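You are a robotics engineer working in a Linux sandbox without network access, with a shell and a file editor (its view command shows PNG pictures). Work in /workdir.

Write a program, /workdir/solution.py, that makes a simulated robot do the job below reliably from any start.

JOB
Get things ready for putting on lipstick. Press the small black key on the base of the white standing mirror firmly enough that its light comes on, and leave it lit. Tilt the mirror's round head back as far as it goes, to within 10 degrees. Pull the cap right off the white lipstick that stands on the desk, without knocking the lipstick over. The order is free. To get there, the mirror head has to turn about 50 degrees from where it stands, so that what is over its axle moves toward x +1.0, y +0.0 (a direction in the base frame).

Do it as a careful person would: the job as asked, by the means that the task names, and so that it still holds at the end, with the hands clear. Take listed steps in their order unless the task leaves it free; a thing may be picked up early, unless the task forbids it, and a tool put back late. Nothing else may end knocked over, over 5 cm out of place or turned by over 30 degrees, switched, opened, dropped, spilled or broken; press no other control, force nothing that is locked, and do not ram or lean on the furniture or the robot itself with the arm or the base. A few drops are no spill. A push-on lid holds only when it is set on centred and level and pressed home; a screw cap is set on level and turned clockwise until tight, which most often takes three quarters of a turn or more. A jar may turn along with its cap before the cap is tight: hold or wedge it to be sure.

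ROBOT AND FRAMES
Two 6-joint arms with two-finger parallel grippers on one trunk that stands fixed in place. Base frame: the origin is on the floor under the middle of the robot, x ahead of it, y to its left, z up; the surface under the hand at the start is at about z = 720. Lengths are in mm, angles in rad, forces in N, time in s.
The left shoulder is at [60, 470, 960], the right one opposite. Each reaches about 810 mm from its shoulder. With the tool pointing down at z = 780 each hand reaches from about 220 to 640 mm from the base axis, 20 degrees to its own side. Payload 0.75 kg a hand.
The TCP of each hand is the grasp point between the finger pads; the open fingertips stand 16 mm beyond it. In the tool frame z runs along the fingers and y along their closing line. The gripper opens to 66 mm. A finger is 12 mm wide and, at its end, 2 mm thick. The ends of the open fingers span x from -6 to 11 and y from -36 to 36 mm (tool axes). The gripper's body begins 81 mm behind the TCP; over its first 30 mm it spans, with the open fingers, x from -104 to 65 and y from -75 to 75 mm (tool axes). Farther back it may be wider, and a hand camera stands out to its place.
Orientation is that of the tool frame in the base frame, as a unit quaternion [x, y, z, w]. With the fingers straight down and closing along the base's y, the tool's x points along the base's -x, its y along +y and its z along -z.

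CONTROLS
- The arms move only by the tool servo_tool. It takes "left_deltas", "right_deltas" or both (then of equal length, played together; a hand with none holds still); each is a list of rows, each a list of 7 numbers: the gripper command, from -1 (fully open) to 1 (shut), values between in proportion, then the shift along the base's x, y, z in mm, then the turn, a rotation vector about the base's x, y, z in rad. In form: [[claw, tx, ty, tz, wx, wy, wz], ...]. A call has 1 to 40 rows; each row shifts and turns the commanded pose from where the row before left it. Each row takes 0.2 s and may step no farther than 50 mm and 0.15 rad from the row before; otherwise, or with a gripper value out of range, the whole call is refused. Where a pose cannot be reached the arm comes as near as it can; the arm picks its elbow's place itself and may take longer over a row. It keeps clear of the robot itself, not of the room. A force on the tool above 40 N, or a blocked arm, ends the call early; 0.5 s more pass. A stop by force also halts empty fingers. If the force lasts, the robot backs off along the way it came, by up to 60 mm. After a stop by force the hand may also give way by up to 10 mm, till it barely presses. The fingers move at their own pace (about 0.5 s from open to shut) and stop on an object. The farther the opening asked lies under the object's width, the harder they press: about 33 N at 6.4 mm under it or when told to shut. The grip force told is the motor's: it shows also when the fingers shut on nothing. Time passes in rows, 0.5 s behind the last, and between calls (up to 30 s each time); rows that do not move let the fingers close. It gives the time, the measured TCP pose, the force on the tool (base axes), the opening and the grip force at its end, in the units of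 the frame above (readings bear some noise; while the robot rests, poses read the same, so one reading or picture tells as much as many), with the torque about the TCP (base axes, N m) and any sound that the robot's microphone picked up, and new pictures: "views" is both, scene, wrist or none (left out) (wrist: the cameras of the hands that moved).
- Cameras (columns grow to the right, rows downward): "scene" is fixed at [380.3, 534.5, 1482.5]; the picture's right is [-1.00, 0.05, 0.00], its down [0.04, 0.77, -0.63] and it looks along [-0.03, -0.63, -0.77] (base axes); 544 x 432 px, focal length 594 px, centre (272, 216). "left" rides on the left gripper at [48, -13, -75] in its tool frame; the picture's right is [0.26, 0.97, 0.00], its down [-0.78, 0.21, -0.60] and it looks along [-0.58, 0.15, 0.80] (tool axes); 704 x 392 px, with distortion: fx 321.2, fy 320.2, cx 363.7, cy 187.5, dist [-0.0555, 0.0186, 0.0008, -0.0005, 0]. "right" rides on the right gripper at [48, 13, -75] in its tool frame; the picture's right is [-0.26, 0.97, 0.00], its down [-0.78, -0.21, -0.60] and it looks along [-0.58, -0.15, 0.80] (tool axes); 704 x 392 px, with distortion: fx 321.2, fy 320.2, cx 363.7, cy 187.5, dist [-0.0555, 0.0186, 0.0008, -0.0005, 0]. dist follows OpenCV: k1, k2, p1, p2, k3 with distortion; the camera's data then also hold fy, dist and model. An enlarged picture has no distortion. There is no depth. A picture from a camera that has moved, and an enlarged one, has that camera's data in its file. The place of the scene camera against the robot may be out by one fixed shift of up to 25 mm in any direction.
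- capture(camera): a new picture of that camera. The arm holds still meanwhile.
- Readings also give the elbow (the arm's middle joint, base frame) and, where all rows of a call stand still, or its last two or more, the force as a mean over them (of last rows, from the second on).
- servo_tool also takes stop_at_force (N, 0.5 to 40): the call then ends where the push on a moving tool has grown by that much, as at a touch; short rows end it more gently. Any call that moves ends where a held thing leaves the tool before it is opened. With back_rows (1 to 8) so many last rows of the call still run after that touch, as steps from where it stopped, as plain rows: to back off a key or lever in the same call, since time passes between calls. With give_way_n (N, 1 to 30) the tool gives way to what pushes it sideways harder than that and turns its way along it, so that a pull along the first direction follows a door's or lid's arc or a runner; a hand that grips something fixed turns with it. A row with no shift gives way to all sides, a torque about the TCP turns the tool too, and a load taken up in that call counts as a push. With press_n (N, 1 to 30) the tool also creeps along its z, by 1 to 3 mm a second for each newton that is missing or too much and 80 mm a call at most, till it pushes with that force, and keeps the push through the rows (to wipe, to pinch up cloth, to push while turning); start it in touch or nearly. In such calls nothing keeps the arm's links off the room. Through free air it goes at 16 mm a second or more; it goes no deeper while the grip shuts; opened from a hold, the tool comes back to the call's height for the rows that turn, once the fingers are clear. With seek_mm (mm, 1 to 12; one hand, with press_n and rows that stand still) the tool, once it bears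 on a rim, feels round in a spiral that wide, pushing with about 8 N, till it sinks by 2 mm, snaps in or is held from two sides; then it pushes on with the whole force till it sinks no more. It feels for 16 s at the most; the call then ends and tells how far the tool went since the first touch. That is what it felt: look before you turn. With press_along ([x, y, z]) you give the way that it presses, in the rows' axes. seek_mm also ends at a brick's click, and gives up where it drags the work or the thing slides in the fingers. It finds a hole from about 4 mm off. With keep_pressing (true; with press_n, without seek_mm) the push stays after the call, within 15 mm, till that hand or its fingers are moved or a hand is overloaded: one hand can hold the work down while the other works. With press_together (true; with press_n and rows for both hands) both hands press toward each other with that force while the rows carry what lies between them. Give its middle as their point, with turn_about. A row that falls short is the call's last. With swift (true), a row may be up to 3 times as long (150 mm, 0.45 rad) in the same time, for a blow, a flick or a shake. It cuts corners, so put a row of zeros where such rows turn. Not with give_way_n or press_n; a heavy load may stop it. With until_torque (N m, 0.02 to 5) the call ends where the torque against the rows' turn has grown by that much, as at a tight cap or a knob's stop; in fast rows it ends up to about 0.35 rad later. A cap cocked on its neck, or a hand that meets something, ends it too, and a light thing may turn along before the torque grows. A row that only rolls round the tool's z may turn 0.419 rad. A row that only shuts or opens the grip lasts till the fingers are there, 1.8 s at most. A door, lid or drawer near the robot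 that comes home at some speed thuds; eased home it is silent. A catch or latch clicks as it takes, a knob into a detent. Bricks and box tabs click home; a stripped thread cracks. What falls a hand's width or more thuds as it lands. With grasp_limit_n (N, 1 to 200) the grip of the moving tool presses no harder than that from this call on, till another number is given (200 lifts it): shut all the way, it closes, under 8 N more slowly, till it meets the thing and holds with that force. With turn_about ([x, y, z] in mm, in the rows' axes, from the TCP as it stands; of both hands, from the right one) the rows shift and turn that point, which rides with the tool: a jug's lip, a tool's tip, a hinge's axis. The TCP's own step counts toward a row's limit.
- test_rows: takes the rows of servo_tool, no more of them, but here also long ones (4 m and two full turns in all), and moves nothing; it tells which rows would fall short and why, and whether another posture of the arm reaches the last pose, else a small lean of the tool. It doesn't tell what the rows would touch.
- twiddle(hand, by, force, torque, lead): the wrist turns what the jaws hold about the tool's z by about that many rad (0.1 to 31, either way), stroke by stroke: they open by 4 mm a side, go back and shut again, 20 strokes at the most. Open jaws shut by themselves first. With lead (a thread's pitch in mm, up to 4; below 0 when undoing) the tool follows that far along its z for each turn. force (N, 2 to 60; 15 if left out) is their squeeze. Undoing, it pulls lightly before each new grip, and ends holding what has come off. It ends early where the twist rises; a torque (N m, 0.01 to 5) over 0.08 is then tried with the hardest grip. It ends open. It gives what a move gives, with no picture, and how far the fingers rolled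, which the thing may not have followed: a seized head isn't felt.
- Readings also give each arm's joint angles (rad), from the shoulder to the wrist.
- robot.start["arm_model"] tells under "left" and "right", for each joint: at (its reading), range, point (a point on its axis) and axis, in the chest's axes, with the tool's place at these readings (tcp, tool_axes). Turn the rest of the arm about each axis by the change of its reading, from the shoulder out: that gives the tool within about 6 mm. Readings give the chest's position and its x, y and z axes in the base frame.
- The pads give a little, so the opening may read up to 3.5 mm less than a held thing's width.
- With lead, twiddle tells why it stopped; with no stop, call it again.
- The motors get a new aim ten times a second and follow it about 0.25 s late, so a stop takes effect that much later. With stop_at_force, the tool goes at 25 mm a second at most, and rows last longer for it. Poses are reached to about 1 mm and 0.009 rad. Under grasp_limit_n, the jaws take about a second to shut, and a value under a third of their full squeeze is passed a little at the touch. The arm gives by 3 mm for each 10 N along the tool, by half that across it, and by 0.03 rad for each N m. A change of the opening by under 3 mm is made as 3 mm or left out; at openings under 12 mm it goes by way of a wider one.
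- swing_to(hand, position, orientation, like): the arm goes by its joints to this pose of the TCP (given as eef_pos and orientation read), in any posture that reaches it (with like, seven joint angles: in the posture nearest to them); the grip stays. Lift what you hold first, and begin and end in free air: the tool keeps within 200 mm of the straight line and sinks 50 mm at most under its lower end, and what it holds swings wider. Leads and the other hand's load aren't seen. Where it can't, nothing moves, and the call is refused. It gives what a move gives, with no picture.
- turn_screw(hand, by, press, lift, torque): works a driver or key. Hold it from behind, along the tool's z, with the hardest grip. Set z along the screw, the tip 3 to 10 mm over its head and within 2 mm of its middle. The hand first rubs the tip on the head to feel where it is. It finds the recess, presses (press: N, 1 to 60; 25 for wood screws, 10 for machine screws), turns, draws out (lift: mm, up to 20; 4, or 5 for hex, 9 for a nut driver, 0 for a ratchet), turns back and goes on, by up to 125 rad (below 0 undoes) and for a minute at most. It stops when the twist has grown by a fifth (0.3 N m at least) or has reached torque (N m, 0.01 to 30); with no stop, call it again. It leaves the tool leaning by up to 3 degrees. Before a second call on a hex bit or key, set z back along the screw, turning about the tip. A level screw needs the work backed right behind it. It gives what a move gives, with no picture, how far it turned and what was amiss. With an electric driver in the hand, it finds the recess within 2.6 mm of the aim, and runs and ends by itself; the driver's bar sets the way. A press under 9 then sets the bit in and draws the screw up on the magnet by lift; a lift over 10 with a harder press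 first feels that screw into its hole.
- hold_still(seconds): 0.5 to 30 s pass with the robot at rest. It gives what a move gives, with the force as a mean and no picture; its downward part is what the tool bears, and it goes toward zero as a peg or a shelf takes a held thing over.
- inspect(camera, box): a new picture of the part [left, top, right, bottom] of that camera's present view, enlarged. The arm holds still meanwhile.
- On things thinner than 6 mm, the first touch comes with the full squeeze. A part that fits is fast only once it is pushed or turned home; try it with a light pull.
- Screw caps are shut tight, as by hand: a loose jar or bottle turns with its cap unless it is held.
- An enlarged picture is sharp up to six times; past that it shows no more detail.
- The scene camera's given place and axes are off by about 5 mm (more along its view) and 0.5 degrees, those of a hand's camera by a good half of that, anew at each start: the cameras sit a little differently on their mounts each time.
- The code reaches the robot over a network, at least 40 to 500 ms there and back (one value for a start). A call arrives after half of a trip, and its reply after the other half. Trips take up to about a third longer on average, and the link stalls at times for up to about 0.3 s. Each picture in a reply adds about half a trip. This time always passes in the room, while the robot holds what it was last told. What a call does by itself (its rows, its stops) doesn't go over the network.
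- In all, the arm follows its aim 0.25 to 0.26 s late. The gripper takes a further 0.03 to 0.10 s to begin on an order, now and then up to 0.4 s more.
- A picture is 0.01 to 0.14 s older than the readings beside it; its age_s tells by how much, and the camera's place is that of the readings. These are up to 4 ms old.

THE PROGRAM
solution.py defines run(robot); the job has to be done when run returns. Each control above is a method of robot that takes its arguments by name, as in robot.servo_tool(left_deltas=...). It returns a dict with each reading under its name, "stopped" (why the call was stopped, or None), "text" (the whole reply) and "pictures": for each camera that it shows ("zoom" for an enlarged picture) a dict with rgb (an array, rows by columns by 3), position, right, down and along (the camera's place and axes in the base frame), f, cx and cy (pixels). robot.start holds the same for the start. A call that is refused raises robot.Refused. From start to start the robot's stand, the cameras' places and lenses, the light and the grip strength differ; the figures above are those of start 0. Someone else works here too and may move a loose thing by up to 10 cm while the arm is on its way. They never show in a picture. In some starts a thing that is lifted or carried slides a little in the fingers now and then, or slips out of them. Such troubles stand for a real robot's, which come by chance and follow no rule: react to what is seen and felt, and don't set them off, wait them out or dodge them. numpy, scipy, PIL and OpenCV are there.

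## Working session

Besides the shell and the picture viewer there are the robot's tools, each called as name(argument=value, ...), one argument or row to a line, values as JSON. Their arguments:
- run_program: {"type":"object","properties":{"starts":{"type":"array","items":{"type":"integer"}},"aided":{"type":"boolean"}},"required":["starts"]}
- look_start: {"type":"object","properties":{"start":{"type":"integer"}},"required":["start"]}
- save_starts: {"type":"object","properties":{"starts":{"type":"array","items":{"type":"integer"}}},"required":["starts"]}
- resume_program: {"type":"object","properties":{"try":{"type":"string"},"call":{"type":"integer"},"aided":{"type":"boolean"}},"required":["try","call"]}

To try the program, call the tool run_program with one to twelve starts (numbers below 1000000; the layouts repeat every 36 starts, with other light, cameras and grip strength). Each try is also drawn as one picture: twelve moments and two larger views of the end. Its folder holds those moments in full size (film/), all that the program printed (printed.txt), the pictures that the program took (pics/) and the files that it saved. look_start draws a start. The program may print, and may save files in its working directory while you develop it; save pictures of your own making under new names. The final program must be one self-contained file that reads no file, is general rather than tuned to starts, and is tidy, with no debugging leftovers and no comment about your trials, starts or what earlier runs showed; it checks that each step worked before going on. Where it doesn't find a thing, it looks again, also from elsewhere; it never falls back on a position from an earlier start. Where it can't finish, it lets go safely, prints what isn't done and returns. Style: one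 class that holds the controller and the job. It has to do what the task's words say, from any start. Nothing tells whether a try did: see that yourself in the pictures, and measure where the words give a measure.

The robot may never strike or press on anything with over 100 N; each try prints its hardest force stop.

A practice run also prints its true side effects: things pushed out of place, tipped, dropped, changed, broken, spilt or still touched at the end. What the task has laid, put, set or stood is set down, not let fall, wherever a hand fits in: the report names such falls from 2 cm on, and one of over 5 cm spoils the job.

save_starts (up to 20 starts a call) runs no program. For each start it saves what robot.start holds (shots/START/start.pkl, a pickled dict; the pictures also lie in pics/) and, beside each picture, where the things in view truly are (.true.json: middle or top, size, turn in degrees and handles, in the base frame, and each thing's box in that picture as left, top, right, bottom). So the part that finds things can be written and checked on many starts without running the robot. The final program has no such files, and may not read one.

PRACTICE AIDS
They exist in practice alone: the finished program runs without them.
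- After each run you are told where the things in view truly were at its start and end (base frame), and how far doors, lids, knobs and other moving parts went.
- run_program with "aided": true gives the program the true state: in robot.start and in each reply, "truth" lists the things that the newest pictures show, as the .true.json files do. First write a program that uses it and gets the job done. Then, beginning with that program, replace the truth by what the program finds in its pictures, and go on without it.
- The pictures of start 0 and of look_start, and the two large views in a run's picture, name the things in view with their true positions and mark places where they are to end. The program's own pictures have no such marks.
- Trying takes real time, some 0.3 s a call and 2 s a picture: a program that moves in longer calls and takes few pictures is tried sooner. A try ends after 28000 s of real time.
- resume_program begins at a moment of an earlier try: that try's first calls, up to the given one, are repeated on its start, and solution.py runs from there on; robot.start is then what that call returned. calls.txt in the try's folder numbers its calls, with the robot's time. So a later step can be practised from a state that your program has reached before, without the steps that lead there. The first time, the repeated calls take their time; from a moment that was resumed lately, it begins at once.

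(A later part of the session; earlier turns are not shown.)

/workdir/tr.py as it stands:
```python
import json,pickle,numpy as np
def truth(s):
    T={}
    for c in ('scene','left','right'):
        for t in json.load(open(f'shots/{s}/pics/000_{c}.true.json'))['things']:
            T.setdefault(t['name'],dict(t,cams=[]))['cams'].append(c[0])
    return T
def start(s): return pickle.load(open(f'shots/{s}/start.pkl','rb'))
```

View /workdir/v/scenes0.png

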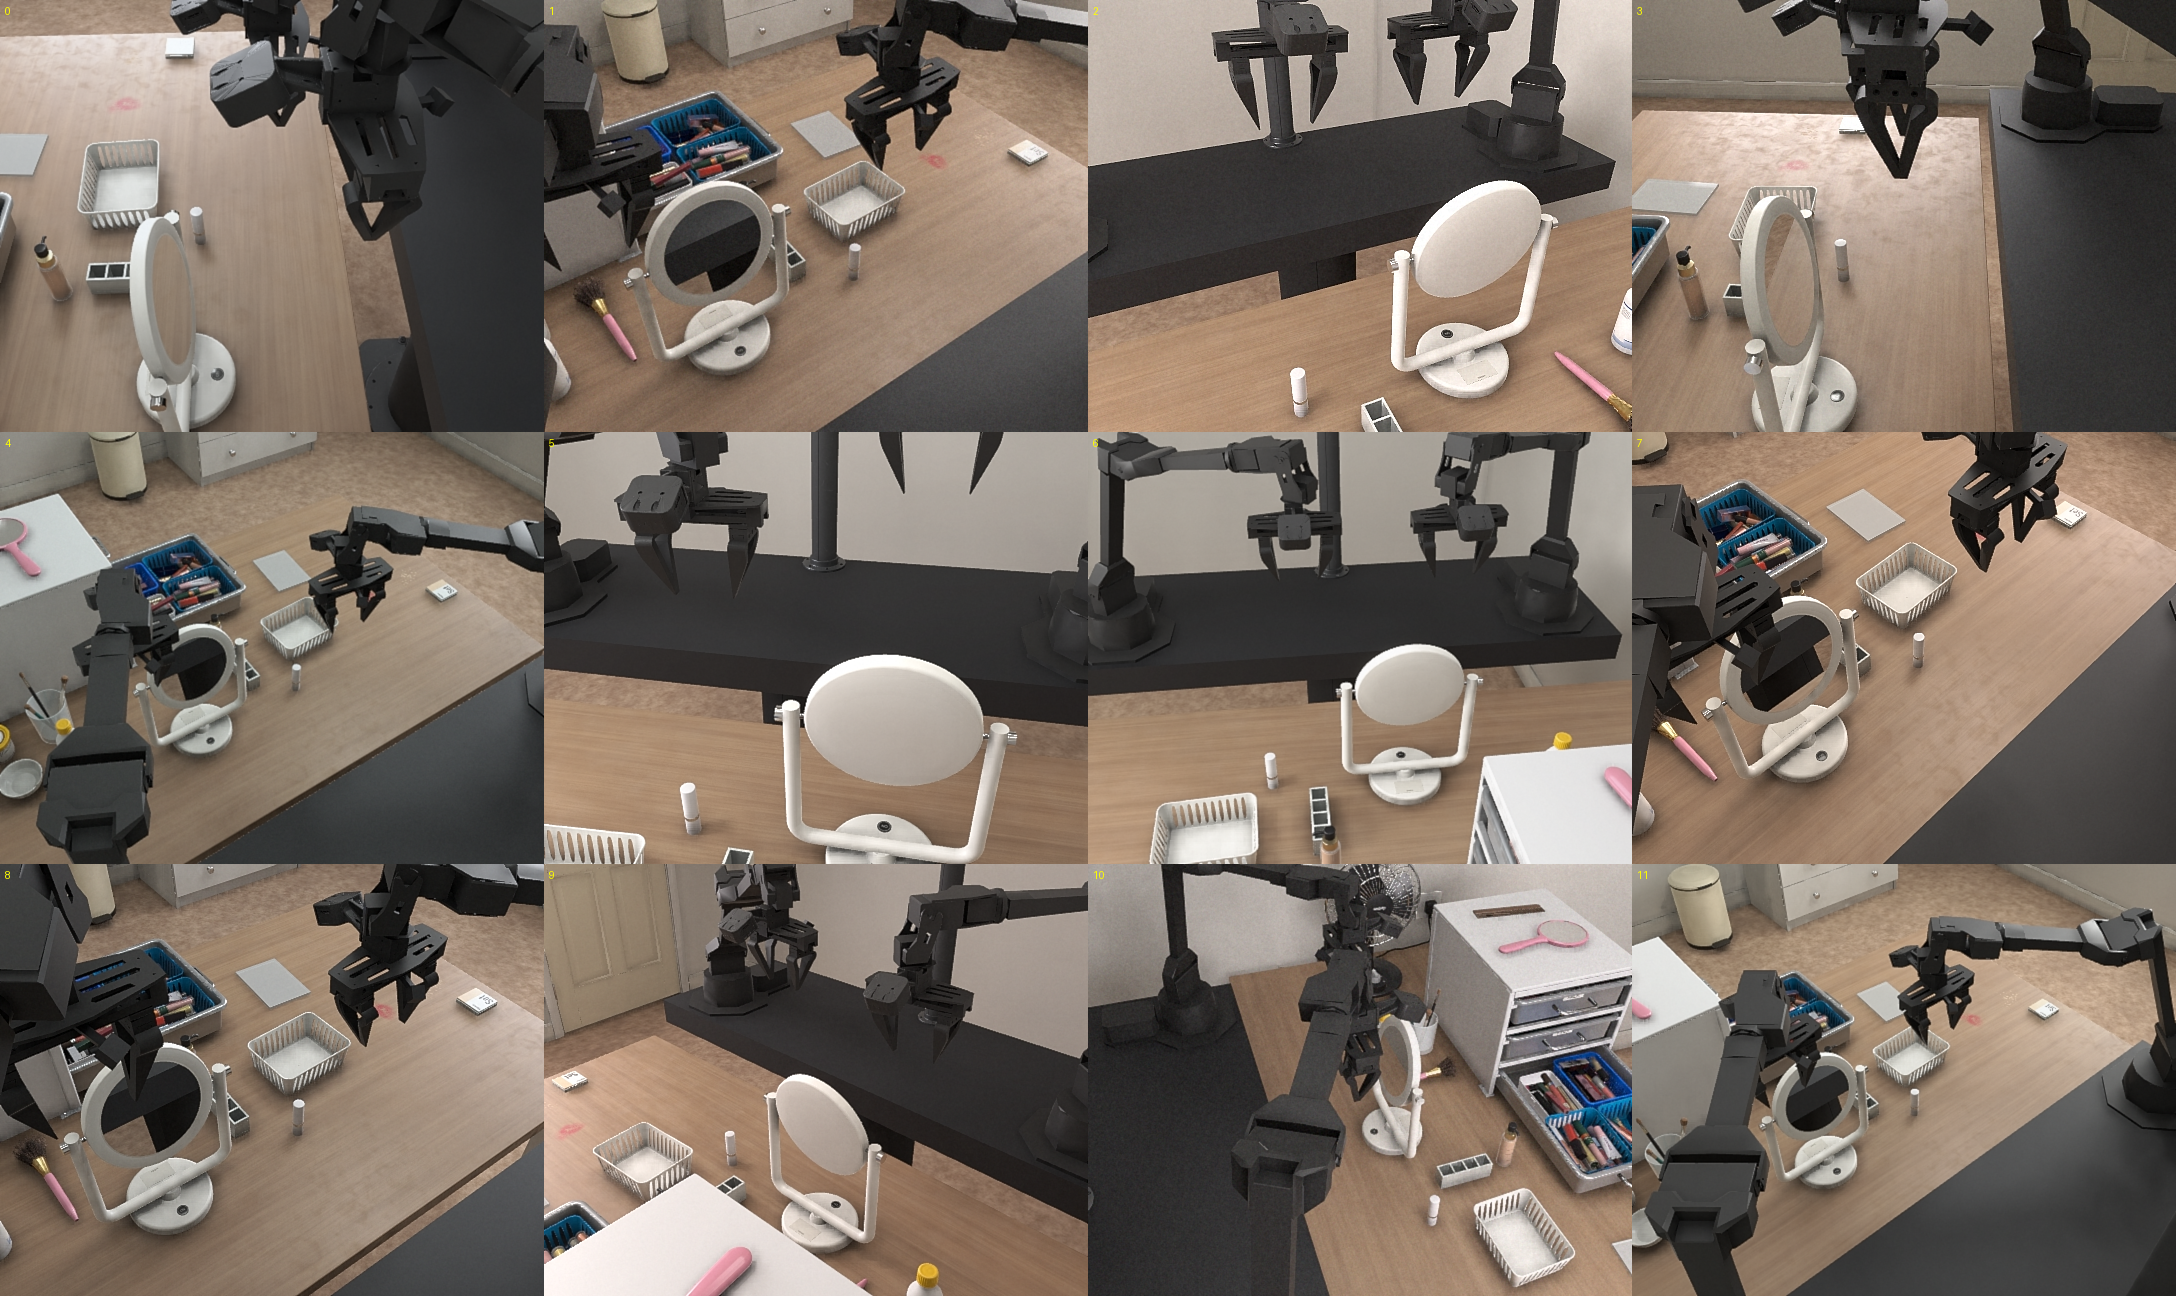

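View /workdir/v/scenes1.png

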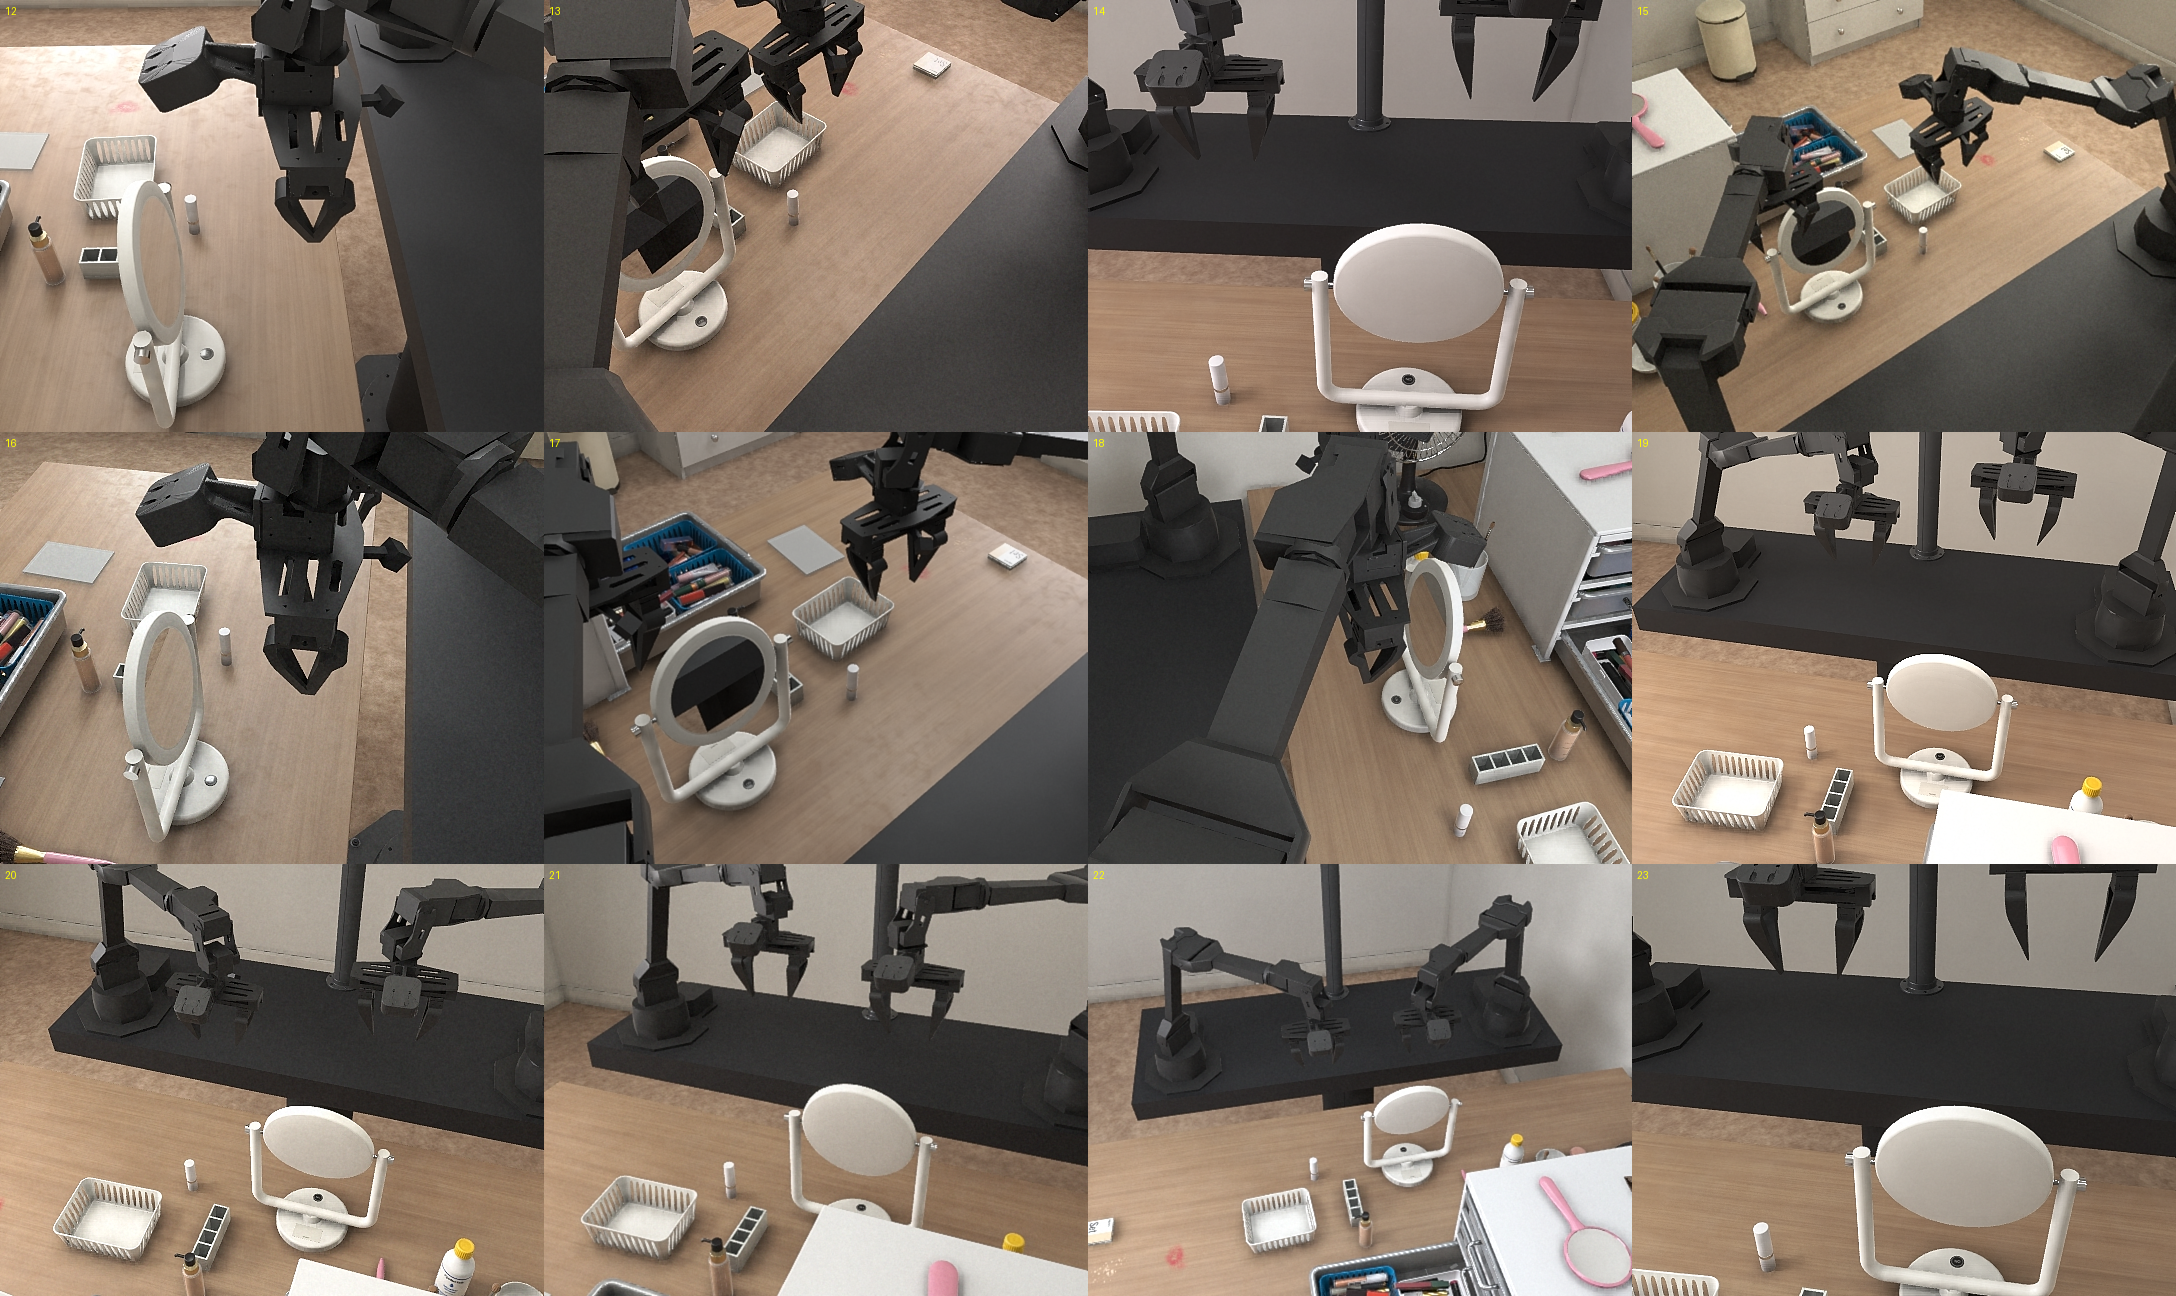

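```bash
cd /workdir; python3 -c "
from tr import *
for s in range(36):
    T=truth(s); d=start(s)
    m=np.array(T['lighted mirror']['centre'])
    print(s,m[:2],[(n,(np.array(t['centre'])-m*[1,1,0]).astype(int).tolist(),t.get('size','')) for n,t in T.items() if not('mirror' in n or 'lipstick' in n and 'stand' not in n) and s<4], len(T))
    if s>=4: print({n:(np.array(t['centre'])-m*[1,1,0]).astype(int).tolist()[:2] for n,t in T.items() if not('mirror' in n or 'lipstick' in n and 'stand' not in n)})
" | cut -c1-600
```

```text
0 [480. 180.] [('lipstick stand', [95, -160, 739], [111.0, 30.0, 38.0]), ('foundation pump', [195, -152, 826], ''), ('white basket', [120, -340, 748], [125.0, 159.0, 56.0]), ('foundation bottle', [195, -150, 767], [31.0, 31.0, 94.0]), ('lid', [70, 250, 847], [28.0, 28.0, 18.0])] 10
1 [430. 180.] [('lid', [70, 250, 847], [28.0, 28.0, 18.0]), ('micellar water bottle', [70, 250, 786], [48.0, 48.0, 133.0]), ('lipstick stand', [95, -160, 739], [111.0, 30.0, 38.0]), ('foundation pump', [195, -152, 826], ''), ('foundation brush', [170, 231, 804], [16.0, 16.0, 150.0]), ('white basket', [120, -340, 748], [125.0, 159.0, 56.0]), ('blending brush', [152, 279, 804], [12.0, 12.0, 150.0]), ('foundation bottle', [195, -150, 767], [31.0, 31.0, 94.0]), ('eyeshadow brush', [203, 270, 804], [9.0, 9.0, 150.0]), ('powder brush', [130, 140, 736], [173.0, 31.0, 31.0]), ('tumbler', [175, 260, 76
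2 [430.  80.] [('lid', [70, 250, 847], [28.0, 28.0, 18.0]), ('lipstick stand', [95, -160, 739], [111.0, 30.0, 38.0]), ('foundation pump', [195, -152, 826], ''), ('micellar water bottle', [70, 250, 786], [48.0, 48.0, 133.0])] 9
3 [430. 130.] [('lipstick stand', [95, -160, 739], [111.0, 30.0, 38.0]), ('foundation pump', [195, -152, 826], ''), ('white basket', [120, -340, 748], [125.0, 159.0, 56.0]), ('foundation bottle', [195, -150, 767], [31.0, 31.0, 94.0]), ('lid', [70, 250, 847], [28.0, 28.0, 18.0])] 10
4 [480. 180.] [] 16
{'lid': [70, 250], 'micellar water bottle': [70, 250], 'foundation brush': [170, 231], 'blending brush': [152, 279], 'lipstick stand': [95, -160], 'white basket': [120, -340], 'foundation pump': [195, -152], 'eyeshadow brush': [203, 270], 'powder brush': [130, 140], 'tumbler': [175, 260], 'dip dish': [80, 360]}
5 [430. 180.] [] 9
{'foundation pump': [195, -152], 'lipstick stand': [95, -160], 'white basket': [120, -340], 'foundation bottle': [195, -150]}
6 [430.  80.] [] 11
{'lid': [70, 250], 'micellar water bottle': [70, 250], 'foundation brush': [170, 231], 'lipstick stand': [95, -160], 'blending brush': [152, 279], 'foundation pump': [195, -152]}
7 [430. 130.] [] 14
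{'lid': [70, 250], 'micellar water bottle': [70, 250], 'foundation brush': [170, 231], 'blending brush': [152, 279], 'powder brush': [130, 140], 'eyeshadow brush': [203, 270], 'lipstick stand': [95, -160], 'foundation pump': [195, -152], 'tumbler': [175, 260]}
8 [480. 180.] [] 10
{'lipstick stand': [95, -160], 'white basket': [120, -340], 'foundation pump': [195, -152], 'lid': [70, 250], 'foundation bottle': [195, -150]}
9 [430. 180.] [] 15
{'lid': [70, 250], 'micellar water bottle': [70, 250], 'foundation brush': [170, 231], 'blending brush': [152, 279], 'lipstick stand': [95, -160], 'foundation pump': [195, -152], 'powder brush': [130, 140], 'eyeshadow brush': [203, 270], 'white basket': [120, -340], 'tumbler': [175, 260]}
10 [430.  80.] [] 16
{'lid': [70, 250], 'micellar water bottle': [70, 250], 'foundation brush': [170, 231], 'blending brush': [152, 279], 'powder brush': [130, 140], 'eyeshadow brush': [203, 270], 'tumbler': [175, 260], 'dip dish': [80, 360], 'lipstick stand': [95, -160], 'foundation pump': [195, -152], 'blush compact lid': [345, 100]}
11 [430. 130.] [] 16
{'lid': [70, 250], 'lipstick stand': [95, -160], 'foundation pump': [195, -152], 'micellar water bottle': [70, 250], 'white basket': [120, -340], 'foundation brush': [170, 231], 'foundation bottle': [195, -150], 'blending brush': [152, 279], 'powder brush': [130, 140], 'eyeshadow brush': [203, 270], 'tumbler': [175, 260]}
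12 [480. 180.] [] 7
{'lid': [70, 250], 'micellar water bottle': [70, 250]}
13 [430. 180.] [] 10
{'foundation pump': [195, -152], 'lipstick stand': [95, -160], 'white basket': [120, -340], 'foundation bottle': [195, -150], 'lid': [70, 250]}
14 [430.  80.] [] 13
{'lid': [70, 250], 'lipstick stand': [95, -160], 'foundation pump': [195, -152], 'white basket': [120, -340], 'foundation bottle': [195, -150], 'micellar water bottle': [70, 250], 'foundation brush': [170, 231], 'blending brush': [152, 279]}
15 [430. 130.] [] 15
{'lid': [70, 250], 'micellar water bottle': [70, 250], 'foundation brush': [170, 231], 'blending brush': [152, 279], 'powder brush': [130, 140], 'eyeshadow brush': [203, 270], 'tumbler': [175, 260], 'lipstick stand': [95, -160], 'foundation pump': [195, -152], 'dip dish': [80, 360]}
16 [480. 180.] [] 7
{'lid': [70, 250], 'lipstick stand': [95, -160]}
17 [430. 180.] [] 16
{'lid': [70, 250], 'micellar water bottle': [70, 250], 'lipstick stand': [95, -160], 'foundation brush': [170, 231], 'foundation pump': [195, -152], 'blending brush': [152, 279], 'white basket': [120, -340], 'foundation bottle': [195, -150], 'eyeshadow brush': [203, 270], 'powder brush': [130, 140], 'tumbler': [175, 260]}
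18 [430.  80.] [] 12
{'lid': [70, 250], 'micellar water bottle': [70, 250], 'foundation brush': [170, 231], 'blending brush': [152, 279], 'lipstick stand': [95, -160], 'foundation pump': [195, -152], 'powder brush': [130, 140]}
19 [430. 130.] [] 8
{'lid': [70, 250], 'lipstick stand': [95, -160], 'foundation pump': [195, -152]}
20 [430.  80.] [] 13
{'lid': [70, 250], 'lipstick stand': [95, -160], 'foundation pump': [195, -152], 'white basket': [120, -340], 'foundation bottle': [195, -150], 'micellar water bottle': [70, 250], 'foundation brush': [170, 231], 'blending brush': [152, 279]}
21 [430. 130.] [] 11
{'lid': [70, 250], 'micellar water bottle': [70, 250], 'foundation brush': [170, 231], 'lipstick stand': [95, -160], 'foundation pump': [195, -152], 'powder brush': [130, 140]}
22 [430.  80.] [] 16
{'lid': [70, 250], 'lipstick stand': [95, -160], 'foundation pump': [195, -152], 'micellar water bottle': [70, 250], 'foundation brush': [170, 231], 'white basket': [120, -340], 'foundation bottle': [195, -150], 'blending brush': [152, 279], 'powder brush': [130, 140], 'eyeshadow brush': [203, 270], 'tumbler': [175, 260]}
23 [430. 130.] [] 9
{'lid': [70, 250], 'lipstick stand': [95, -160], 'foundation pump': [195, -152], 'micellar water bottle': [70, 250]}
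24 [430.  80.] [] 13
{'lid': [70, 250], 'lipstick stand': [95, -160], 'foundation pump': [195, -152], 'white basket': [120, -340], 'foundation bottle': [195, -150], 'micellar water bottle': [70, 250], 'foundation brush': [170, 231], 'blending brush': [152, 279]}
25 [430. 130.] [] 11
{'lid': [70, 250], 'lipstick stand': [95, -160], 'micellar water bottle': [70, 250], 'foundation pump': [195, -152], 'foundation brush': [170, 231], 'white basket': [120, -340]}
26 [430.  80.] [] 15
{'lid': [70, 250], 'lipstick stand': [95, -160], 'foundation pump': [195, -152], 'micellar water bottle': [70, 250], 'white basket': [120, -340], 'foundation brush': [170, 231], 'foundation bottle': [195, -150], 'blending brush': [152, 279], 'powder brush': [130, 140], 'eyeshadow brush': [203, 270]}
27 [430. 130.] [] 16
{'lid': [70, 250], 'micellar water bottle': [70, 250], 'foundation brush': [170, 231], 'blending brush': [152, 279], 'eyeshadow brush': [203, 270], 'powder brush': [130, 140], 'tumbler': [175, 260], 'lipstick stand': [95, -160], 'foundation pump': [195, -152], 'dip dish': [80, 360], 'white basket': [120, -340]}
28 [430.  80.] [] 10
{'lipstick stand': [95, -160], 'foundation pump': [195, -152], 'white basket': [120, -340], 'foundation bottle': [195, -150], 'lid': [70, 250]}
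29 [430. 130.] [] 16
{'lid': [70, 250], 'micellar water bottle': [70, 250], 'foundation brush': [170, 231], 'blending brush': [152, 279], 'lipstick stand': [95, -160], 'foundation pump': [195, -152], 'eyeshadow brush': [203, 270], 'white basket': [120, -340], 'powder brush': [130, 140], 'tumbler': [175, 260], 'foundation bottle': [195, -150]}
30 [430. 130.] [] 12
{'foundation pump': [195, -152], 'lipstick stand': [95, -160], 'lid': [70, 250], 'white basket': [120, -340], 'foundation bottle': [195, -150], 'micellar water bottle': [70, 250], 'foundation brush': [170, 231]}
31 [430. 130.] [] 13
{'lid': [70, 250], 'micellar water bottle': [70, 250], 'foundation brush': [170, 231], 'blending brush': [152, 279], 'lipstick stand': [95, -160], 'powder brush': [130, 140], 'eyeshadow brush': [203, 270], 'foundation pump': [195, -152]}
32 [430. 130.] [] 16
{'lid': [70, 250], 'foundation pump': [195, -152], 'lipstick stand': [95, -160], 'micellar water bottle': [70, 250], 'foundation brush': [170, 231], 'blending brush': [152, 279], 'white basket': [120, -340], 'foundation bottle': [195, -150], 'powder brush': [130, 140], 'eyeshadow brush': [203, 270], 'tumbler': [175, 260]}
33 [430. 130.] [] 10
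{'foundation pump': [195, -152], 'lipstick stand': [95, -160], 'white basket': [120, -340], 'foundation bottle': [195, -150], 'lid': [70, 250]}
34 [430. 130.] [] 8
{'lid': [70, 250], 'lipstick stand': [95, -160], 'foundation pump': [195, -152]}
35 [430. 130.] [] 16
{'lid': [70, 250], 'micellar water bottle': [70, 250], 'foundation brush': [170, 231], 'blending brush': [152, 279], 'lipstick stand': [95, -160], 'foundation pump': [195, -152], 'eyeshadow brush': [203, 270], 'white basket': [120, -340], 'tumbler': [175, 260], 'foundation bottle': [195, -150], 'powder brush': [130, 140]}
```

```bash
cd /workdir; mkdir -p dev; cat > dev/base.py <<'E'
import numpy as np, cv2, pickle, time
from scipy.spatial.transform import Rotation as Rot
np.set_printoptions(precision=2, suppress=True, linewidth=160)
def unit(v):
    v=np.asarray(v,float); return v/np.linalg.norm(v)
def frame(az,pitch,roll=0.0):
    "tool z heads to azimuth az (deg), pitch deg below level; roll 0: hand camera below/behind"
    a,p=np.radians([az,pitch])
    z=np.array([np.cos(a)*np.cos(p),np.sin(a)*np.cos(p),-np.sin(p)])
    y=np.array([-np.sin(a),np.cos(a),0.])
    R=np.c_[np.cross(y,z),y,z]
    return R@Rot.from_rotvec([0,0,np.radians(roll)]).as_matrix()
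class B:
    def __init__(s,robot):
        s.r=robot; s.last=robot.start; s.claw={'left':-1.,'right':-1.}; s.n=0
    def pose(s,h):
        return np.array(s.last[h+'_eef_pos'],float), Rot.from_quat(s.last[h+'_orientation']).as_matrix()
    def rows(s,h,p,R=None,step=40,turn=0.14,n=None):
        p0,R0=s.pose(h)
        w=np.zeros(3) if R is None else Rot.from_matrix(R@R0.T).as_rotvec()
        d=np.asarray(p,float)-p0
        n=n or max(1,int(np.ceil(max(np.linalg.norm(d)/step,np.linalg.norm(w)/turn))))
        return [[s.claw[h],*(d/n),*(w/n)] for _ in range(n)]
    def servo(s,**k):
        for a in ('left_deltas','right_deltas'):
            if a in k: k[a]=[[float(x) for x in r] for r in k[a]]
        s.last=s.r.servo_tool(**k); return s.last
    def go(s,h,p,R=None,step=40,n=None,**k):
        rows=s.rows(h,p,R,step,n=n)
        while rows:
            s.servo(**{h+'_deltas':rows[:40]},**k); rows=rows[40:]
        q,Q=s.pose(h)
        print('go',h,np.array(p),'err',q-p,'' if R is None else np.round(Rot.from_matrix(Q@R.T).as_rotvec(),3),'F',s.last[h+'_ft_force'],'stop',s.last['stopped'],'q',s.last[h+'_joint angles'])
    def grip(s,h,c,**k):
        s.claw[h]=c; s.servo(**{h+'_deltas':[[c,0,0,0,0,0,0]]*2},**k)
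        print('grip',h,s.last[h+'_opening'],s.last[h+'_gripper_force'],'F',s.last[h+'_ft_force'])
    def snap(s,cam,name,box=None):
        r=s.r.capture(camera=cam) if box is None else s.r.inspect(camera=cam,box=[int(b) for b in box])
        pic=list(r['pictures'].values())[0]
        pickle.dump({'pic':pic,'last':{k:v for k,v in s.last.items() if k!='pictures'},'truth':r.get('truth')},open(name+'.pkl','wb'))
        return pic
    def true(s,name,rep=None):
        tr=(rep or s.r.start)['truth']
        if isinstance(tr,dict): tr=tr.get('things',tr)
        return [t for t in tr if t['name']==name][0]
E
cat > dev/e1.py <<'E'
def run(robot):
    b=B(robot)
    print(type(robot.start['truth']), str(robot.start['truth'])[:300])
    m=np.array(b.true('lighted mirror')['centre']); m[2]=720
    l=np.array(b.true('white-cased pink lipstick')['centre']); l[2]=720
    print(robot.test_rows(right_deltas=b.rows('right',l+[-40,-60,120],frame(50,50)))['text'])
    b.go('right',l+[-50,-70,150],frame(55,50)); print(b.last['text'])
    b.snap('right','r1')
    b.go('right',l+[-25,-35,60],frame(55,45))
    b.snap('right','r2')
    r=robot.inspect(camera='right',box=[264,40,464,240]); print(r['text']); print({k:v for k,v in r['pictures']['zoom'].items() if k!='rgb'}, r['pictures']['zoom']['rgb'].shape)
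    b.go('left',m+[-170,80,330],frame(-20,60))
    b.snap('left','l1')
    b.go('left',m+[-130,60,130],frame(-35,50))
    b.snap('left','l2')
    b.grip('left',1)
    b.go('left',m+[-75,25,65],frame(-35,45))
    b.snap('left','l3')
    b.snap('scene','s1')
E
cat dev/base.py dev/e1.py > solution.py
```

```text
(no output)
```

run_program(
  starts=[6],
  aided=true,
)

```text
start 6: the program ran to its end; ended at 11 s after 14 calls; force stops 0; side effects: none; picture: runs/003_start6/film.png
truly, at the start (base frame, mm): mirror light key middle [388.0, 80.0, 738.0], slid to -0.0 (shut 0.0, open 2.0); mirror head middle [431.0, 80.0, 930.0], turned to 10.0 degrees (shut -10.0, open 60.0); white-cased pink lipstick middle [420.0, -160.0, 735.0], turned 0.0 degrees; lid middle [500.0, 330.0, 847.0], turned 80.0 degrees; white-cased pink lipstick cap middle [420.0, -160.0, 771.0], turned 0.0 degrees; lighted mirror middle [430.0, 80.0, 831.0], turned -90.0 degrees; micellar water bottle middle [500.0, 330.0, 786.0], turned 80.0 degrees; foundation brush middle [600.0, 311.0, 804.0], turned -9.0 degrees; lipstick stand middle [525.0, -80.0, 739.0], turned 0.0 degrees; blending brush middle [582.0, 359.0, 804.0], turned -130.0 degrees; foundation pump middle [625.0, -72.0, 826.0], slid to -0.0 (shut 0.0, open 5.0)
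truly, at the end (base frame, mm): mirror light key middle [388.0, 80.0, 738.0], slid to -0.0 (shut 0.0, open 2.0); mirror head middle [431.0, 80.0, 930.0], turned to 10.0 degrees (shut -10.0, open 60.0); white-cased pink lipstick middle [420.0, -160.0, 735.0], turned 0.0 degrees; white-cased pink lipstick cap middle [420.0, -160.0, 771.0], turned 0.0 degrees; lighted mirror middle [430.0, 80.0, 831.0], turned -90.0 degrees; white basket middle [550.0, -260.0, 748.0], turned 3.0 degrees; lipstick stand middle [525.0, -80.0, 739.0], turned 0.0 degrees; foundation bottle middle [625.0, -70.0, 767.0], turned 0.0 degrees; micellar water bottle middle [500.0, 330.0, 786.0], turned 80.0 degrees; powder brush middle [560.0, 220.0, 736.0], turned 4.0 degrees; foundation pump middle [625.0, -72.0, 826.0], slid to -0.0 (shut 0.0, open 5.0); lid middle [500.0, 330.0, 847.0], turned 80.0 degrees; foundation brush middle [600.0, 311.0, 804.0], turned -9.0 degrees; tumbler middle [605.0, 340.0, 766.0], turned 0.0 degrees; eyeshadow brush middle [633.0, 350.0, 804.0], turned 110.0 degrees; swatch board middle [790.0, -370.0, 723.0], turned -4.0 degrees
truly, parts that move: mirror light key slides from 0 (shut) to 2 (open) mm: -0 at the start, -0 to -0 on the way, -0 at the end; mirror head turns from -10 (shut) to 60 (open) degrees: 10 at the start, 10 to 10 on the way, 10 at the end; foundation pump slides from 0 (shut) to 5 (open) mm: -0 at the start, -0 to -0 on the way, -0 at the end
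<class 'list'> [{'name': 'mirror light key', 'centre': [388.0, 80.0, 738.0], 'handles': [[388.0, 80.0, 739.0]], 'moves': 'slides', 'axis': [0.0, 0.0, -1.0], 'now': -0.0, 'shut_open': [0.0, 2.0]}, {'name': 'mirror head', 'centre': [431.0, 80.0, 930.0], 'moves': 'turns', 'axis': [0.0, 1.0, 0.0], 'pivot': [430.0, 80.
every row is in reach
go right [ 370. -230.  870.] err [-1.2 -0.3  9.6] [0.01 0.   0.02] F [0.2, 2.1, 4.3] stop None q [0.506, 0.045, 0.0, 2.372, 1.326, 0.314, -1.686]
t: 2.6
left_eef_pos: [313.8, 165.5, 1087.5]
left_orientation: [0.0, 1.0, 0.005, -0.002]
left_ft_force: [4.7, -5.0, 4.8]
left_wrist_torque: [0.26, 0.12, 0.0]
left_opening: 66.0
left_gripper_force: 0.1
left_joint angles: [0.876, 0.141, 0.0, 1.3, -0.002, 1.712, 0.876]
left_elbow: [124.9, 392.0, 1249.0]
right_eef_pos: [368.8, -230.3, 879.6]
right_orientation: [-0.442, 0.828, 0.165, 0.303]
right_ft_force: [0.2, 2.1, 4.3]
right_wrist_torque: [-0.25, -0.2, -0.13]
right_opening: 66.0
right_gripper_force: 0.1
right_joint angles: [0.506, 0.045, 0.0, 2.372, 1.326, 0.314, -1.686]
right_elbow: [124.0, -434.1, 1256.9]
right joints allow a turn about the tool's z of: [4.712, -1.396]
chest position: [-0.0, -0.2, 960.0]
chest axes: [[1.0, 0.0, 0.0], [0.0, 1.0, 0.0], [0.0, 0.0, 1.0]]
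go right [ 395. -195.  780.] err [-4.1 -6.  -4.3] [-0.    0.02 -0.01] F [-6.3, -5.1, 6.6] stop None q [0.55, 0.473, 0.0, 2.307, 2.454, 0.457, -2.791]
1.92 times; it has an f, cx and cy of its own
{'position': array([ 331.6, -264.5,  794.6]), 'right': array([-0.67,  0.71,  0.2 ]), 'down': array([ 0.26, -0.02,  0.96]), 'along': array([ 0.69,  0.7 , -0.18]), 'f': 616.0, 'cx': 351.1, 'cy': 288.6, 'age_s': 0.102} (390, 704, 3)
go left [ 260.  160. 1050.] err [-0.3 -1.2 -2.2] [ 0.01  0.02 -0.  ] F [6.4, -13.8, 5.2] stop None q [1.197, -0.187, 0.0, 1.901, -0.417, 1.119, 0.97]
go left [300. 140. 850.] err [-1.  2. 12.] [-0.04 -0.01  0.01] F [-1.0, -2.2, 3.4] stop None q [1.086, 0.136, 0.0, 2.354, -1.663, 0.298, 2.054]
grip left 0.0 19.8 F [0.1, 0.7, 3.3]
go left [355. 105. 785.] err [-5.6  5.1 -4.2] [ 0.01  0.02 -0.  ] F [-5.5, 8.4, 7.9] stop None q [1.009, 0.504, 0.0, 2.171, -2.313, 0.367, 2.641]
```

```bash
cd /workdir; ls runs/003_start6 runs/003_start6/*/; cat runs/003_start6/calls.txt | cut -c1-200; python3 -c "
from PIL import Image
import glob
fs=sorted(glob.glob('runs/003_start6/pics/*.png'))
print(fs)
"
```

```text
runs/003_start6:
calls.txt
film
film.png
l1.pkl
l2.pkl
l3.pkl
pics
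printed.txt
r1.pkl
r2.pkl
s1.pkl
solution.py

runs/003_start6/film/:
00_0s.png
01_0s.png
02_6s.png
03_6s.png
04_6s.png
05_6s.png
06_10s.png
07_10s.png
08_10s.png
09_10s.png
10_11s.png
11_11s.png

runs/003_start6/pics/:
000_left.json
000_left.png
000_right.json
000_right.png
000_scene.json
000_scene.png
003_right.json
003_right.png
005_right.json
005_right.png
006_zoom.json
006_zoom.png
009_left.json
009_left.png
011_left.json
011_left.png
014_left.json
014_left.png
015_scene.json
015_scene.png
1 0.1 s test_rows
2 2.6 s servo_tool
3 2.6 s capture
4 3.8 s servo_tool
5 3.9 s capture
6 4.0 s inspect
7 5.6 s servo_tool
8 5.7 s capture
9 7.6 s servo_tool
10 7.7 s capture
11 9.1 s servo_tool
12 10.3 s servo_tool
13 10.4 s capture
14 10.5 s capture
['runs/003_start6/pics/000_left.png', 'runs/003_start6/pics/000_right.png', 'runs/003_start6/pics/000_scene.png', 'runs/003_start6/pics/003_right.png', 'runs/003_start6/pics/005_right.png', 'runs/003_start6/pics/006_zoom.png', 'runs/003_start6/pics/009_left.png', 'runs/003_start6/pics/011_left.png', 'runs/003_start6/pics/014_left.png', 'runs/003_start6/pics/015_scene.png']
```

View /workdir/runs/003_start6/film.png

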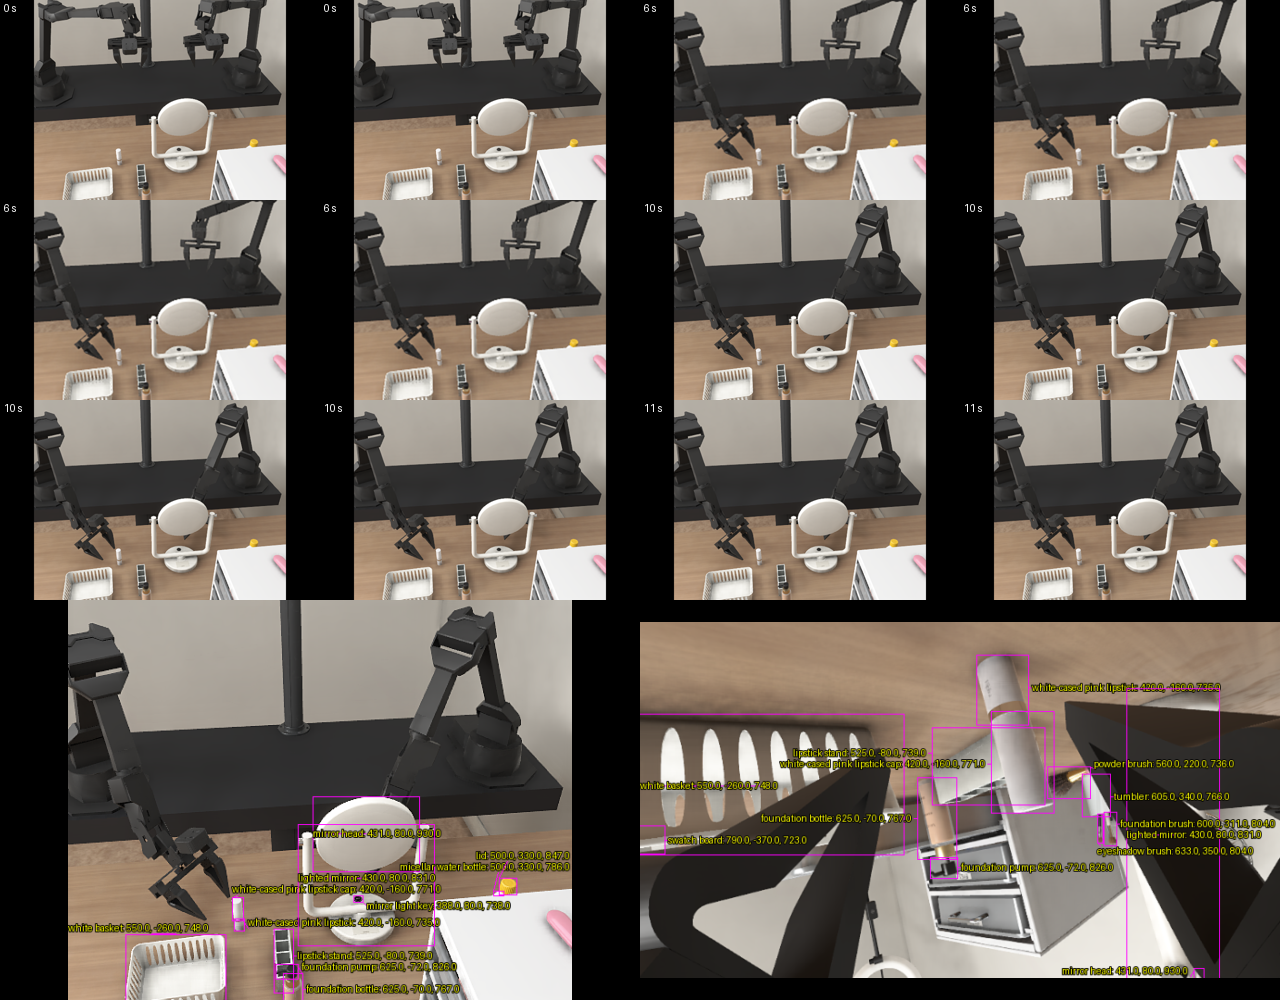

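```bash
cd /workdir; cat > mont.py <<'E'
import sys
from PIL import Image, ImageDraw
def mont(fs,out,cols=2,scale=1.0):
    ims=[Image.open(f).convert('RGB') for f in fs]
    w=int(max(i.width for i in ims)*scale); h=int(max(i.height for i in ims)*scale)
    W=Image.new('RGB',(w*cols,h*((len(ims)+cols-1)//cols)))
    for k,(i,f) in enumerate(zip(ims,fs)):
        i=i.resize((int(i.width*scale),int(i.height*scale)),Image.LANCZOS)
        ImageDraw.Draw(i).text((4,4),'/'.join(f.split('/')[-3::2]),fill=(255,255,0)); W.paste(i,((k%cols)*w,(k//cols)*h))
    W.save(out)
if __name__=='__main__': mont(sys.argv[4:],sys.argv[1],int(sys.argv[2]),float(sys.argv[3]))
E
P=runs/003_start6/pics; python3 mont.py v/a.png 2 1 $P/003_right.png $P/006_zoom.png $P/009_left.png $P/011_left.png $P/014_left.png $P/015_scene.png
```

```text
(no output)
```

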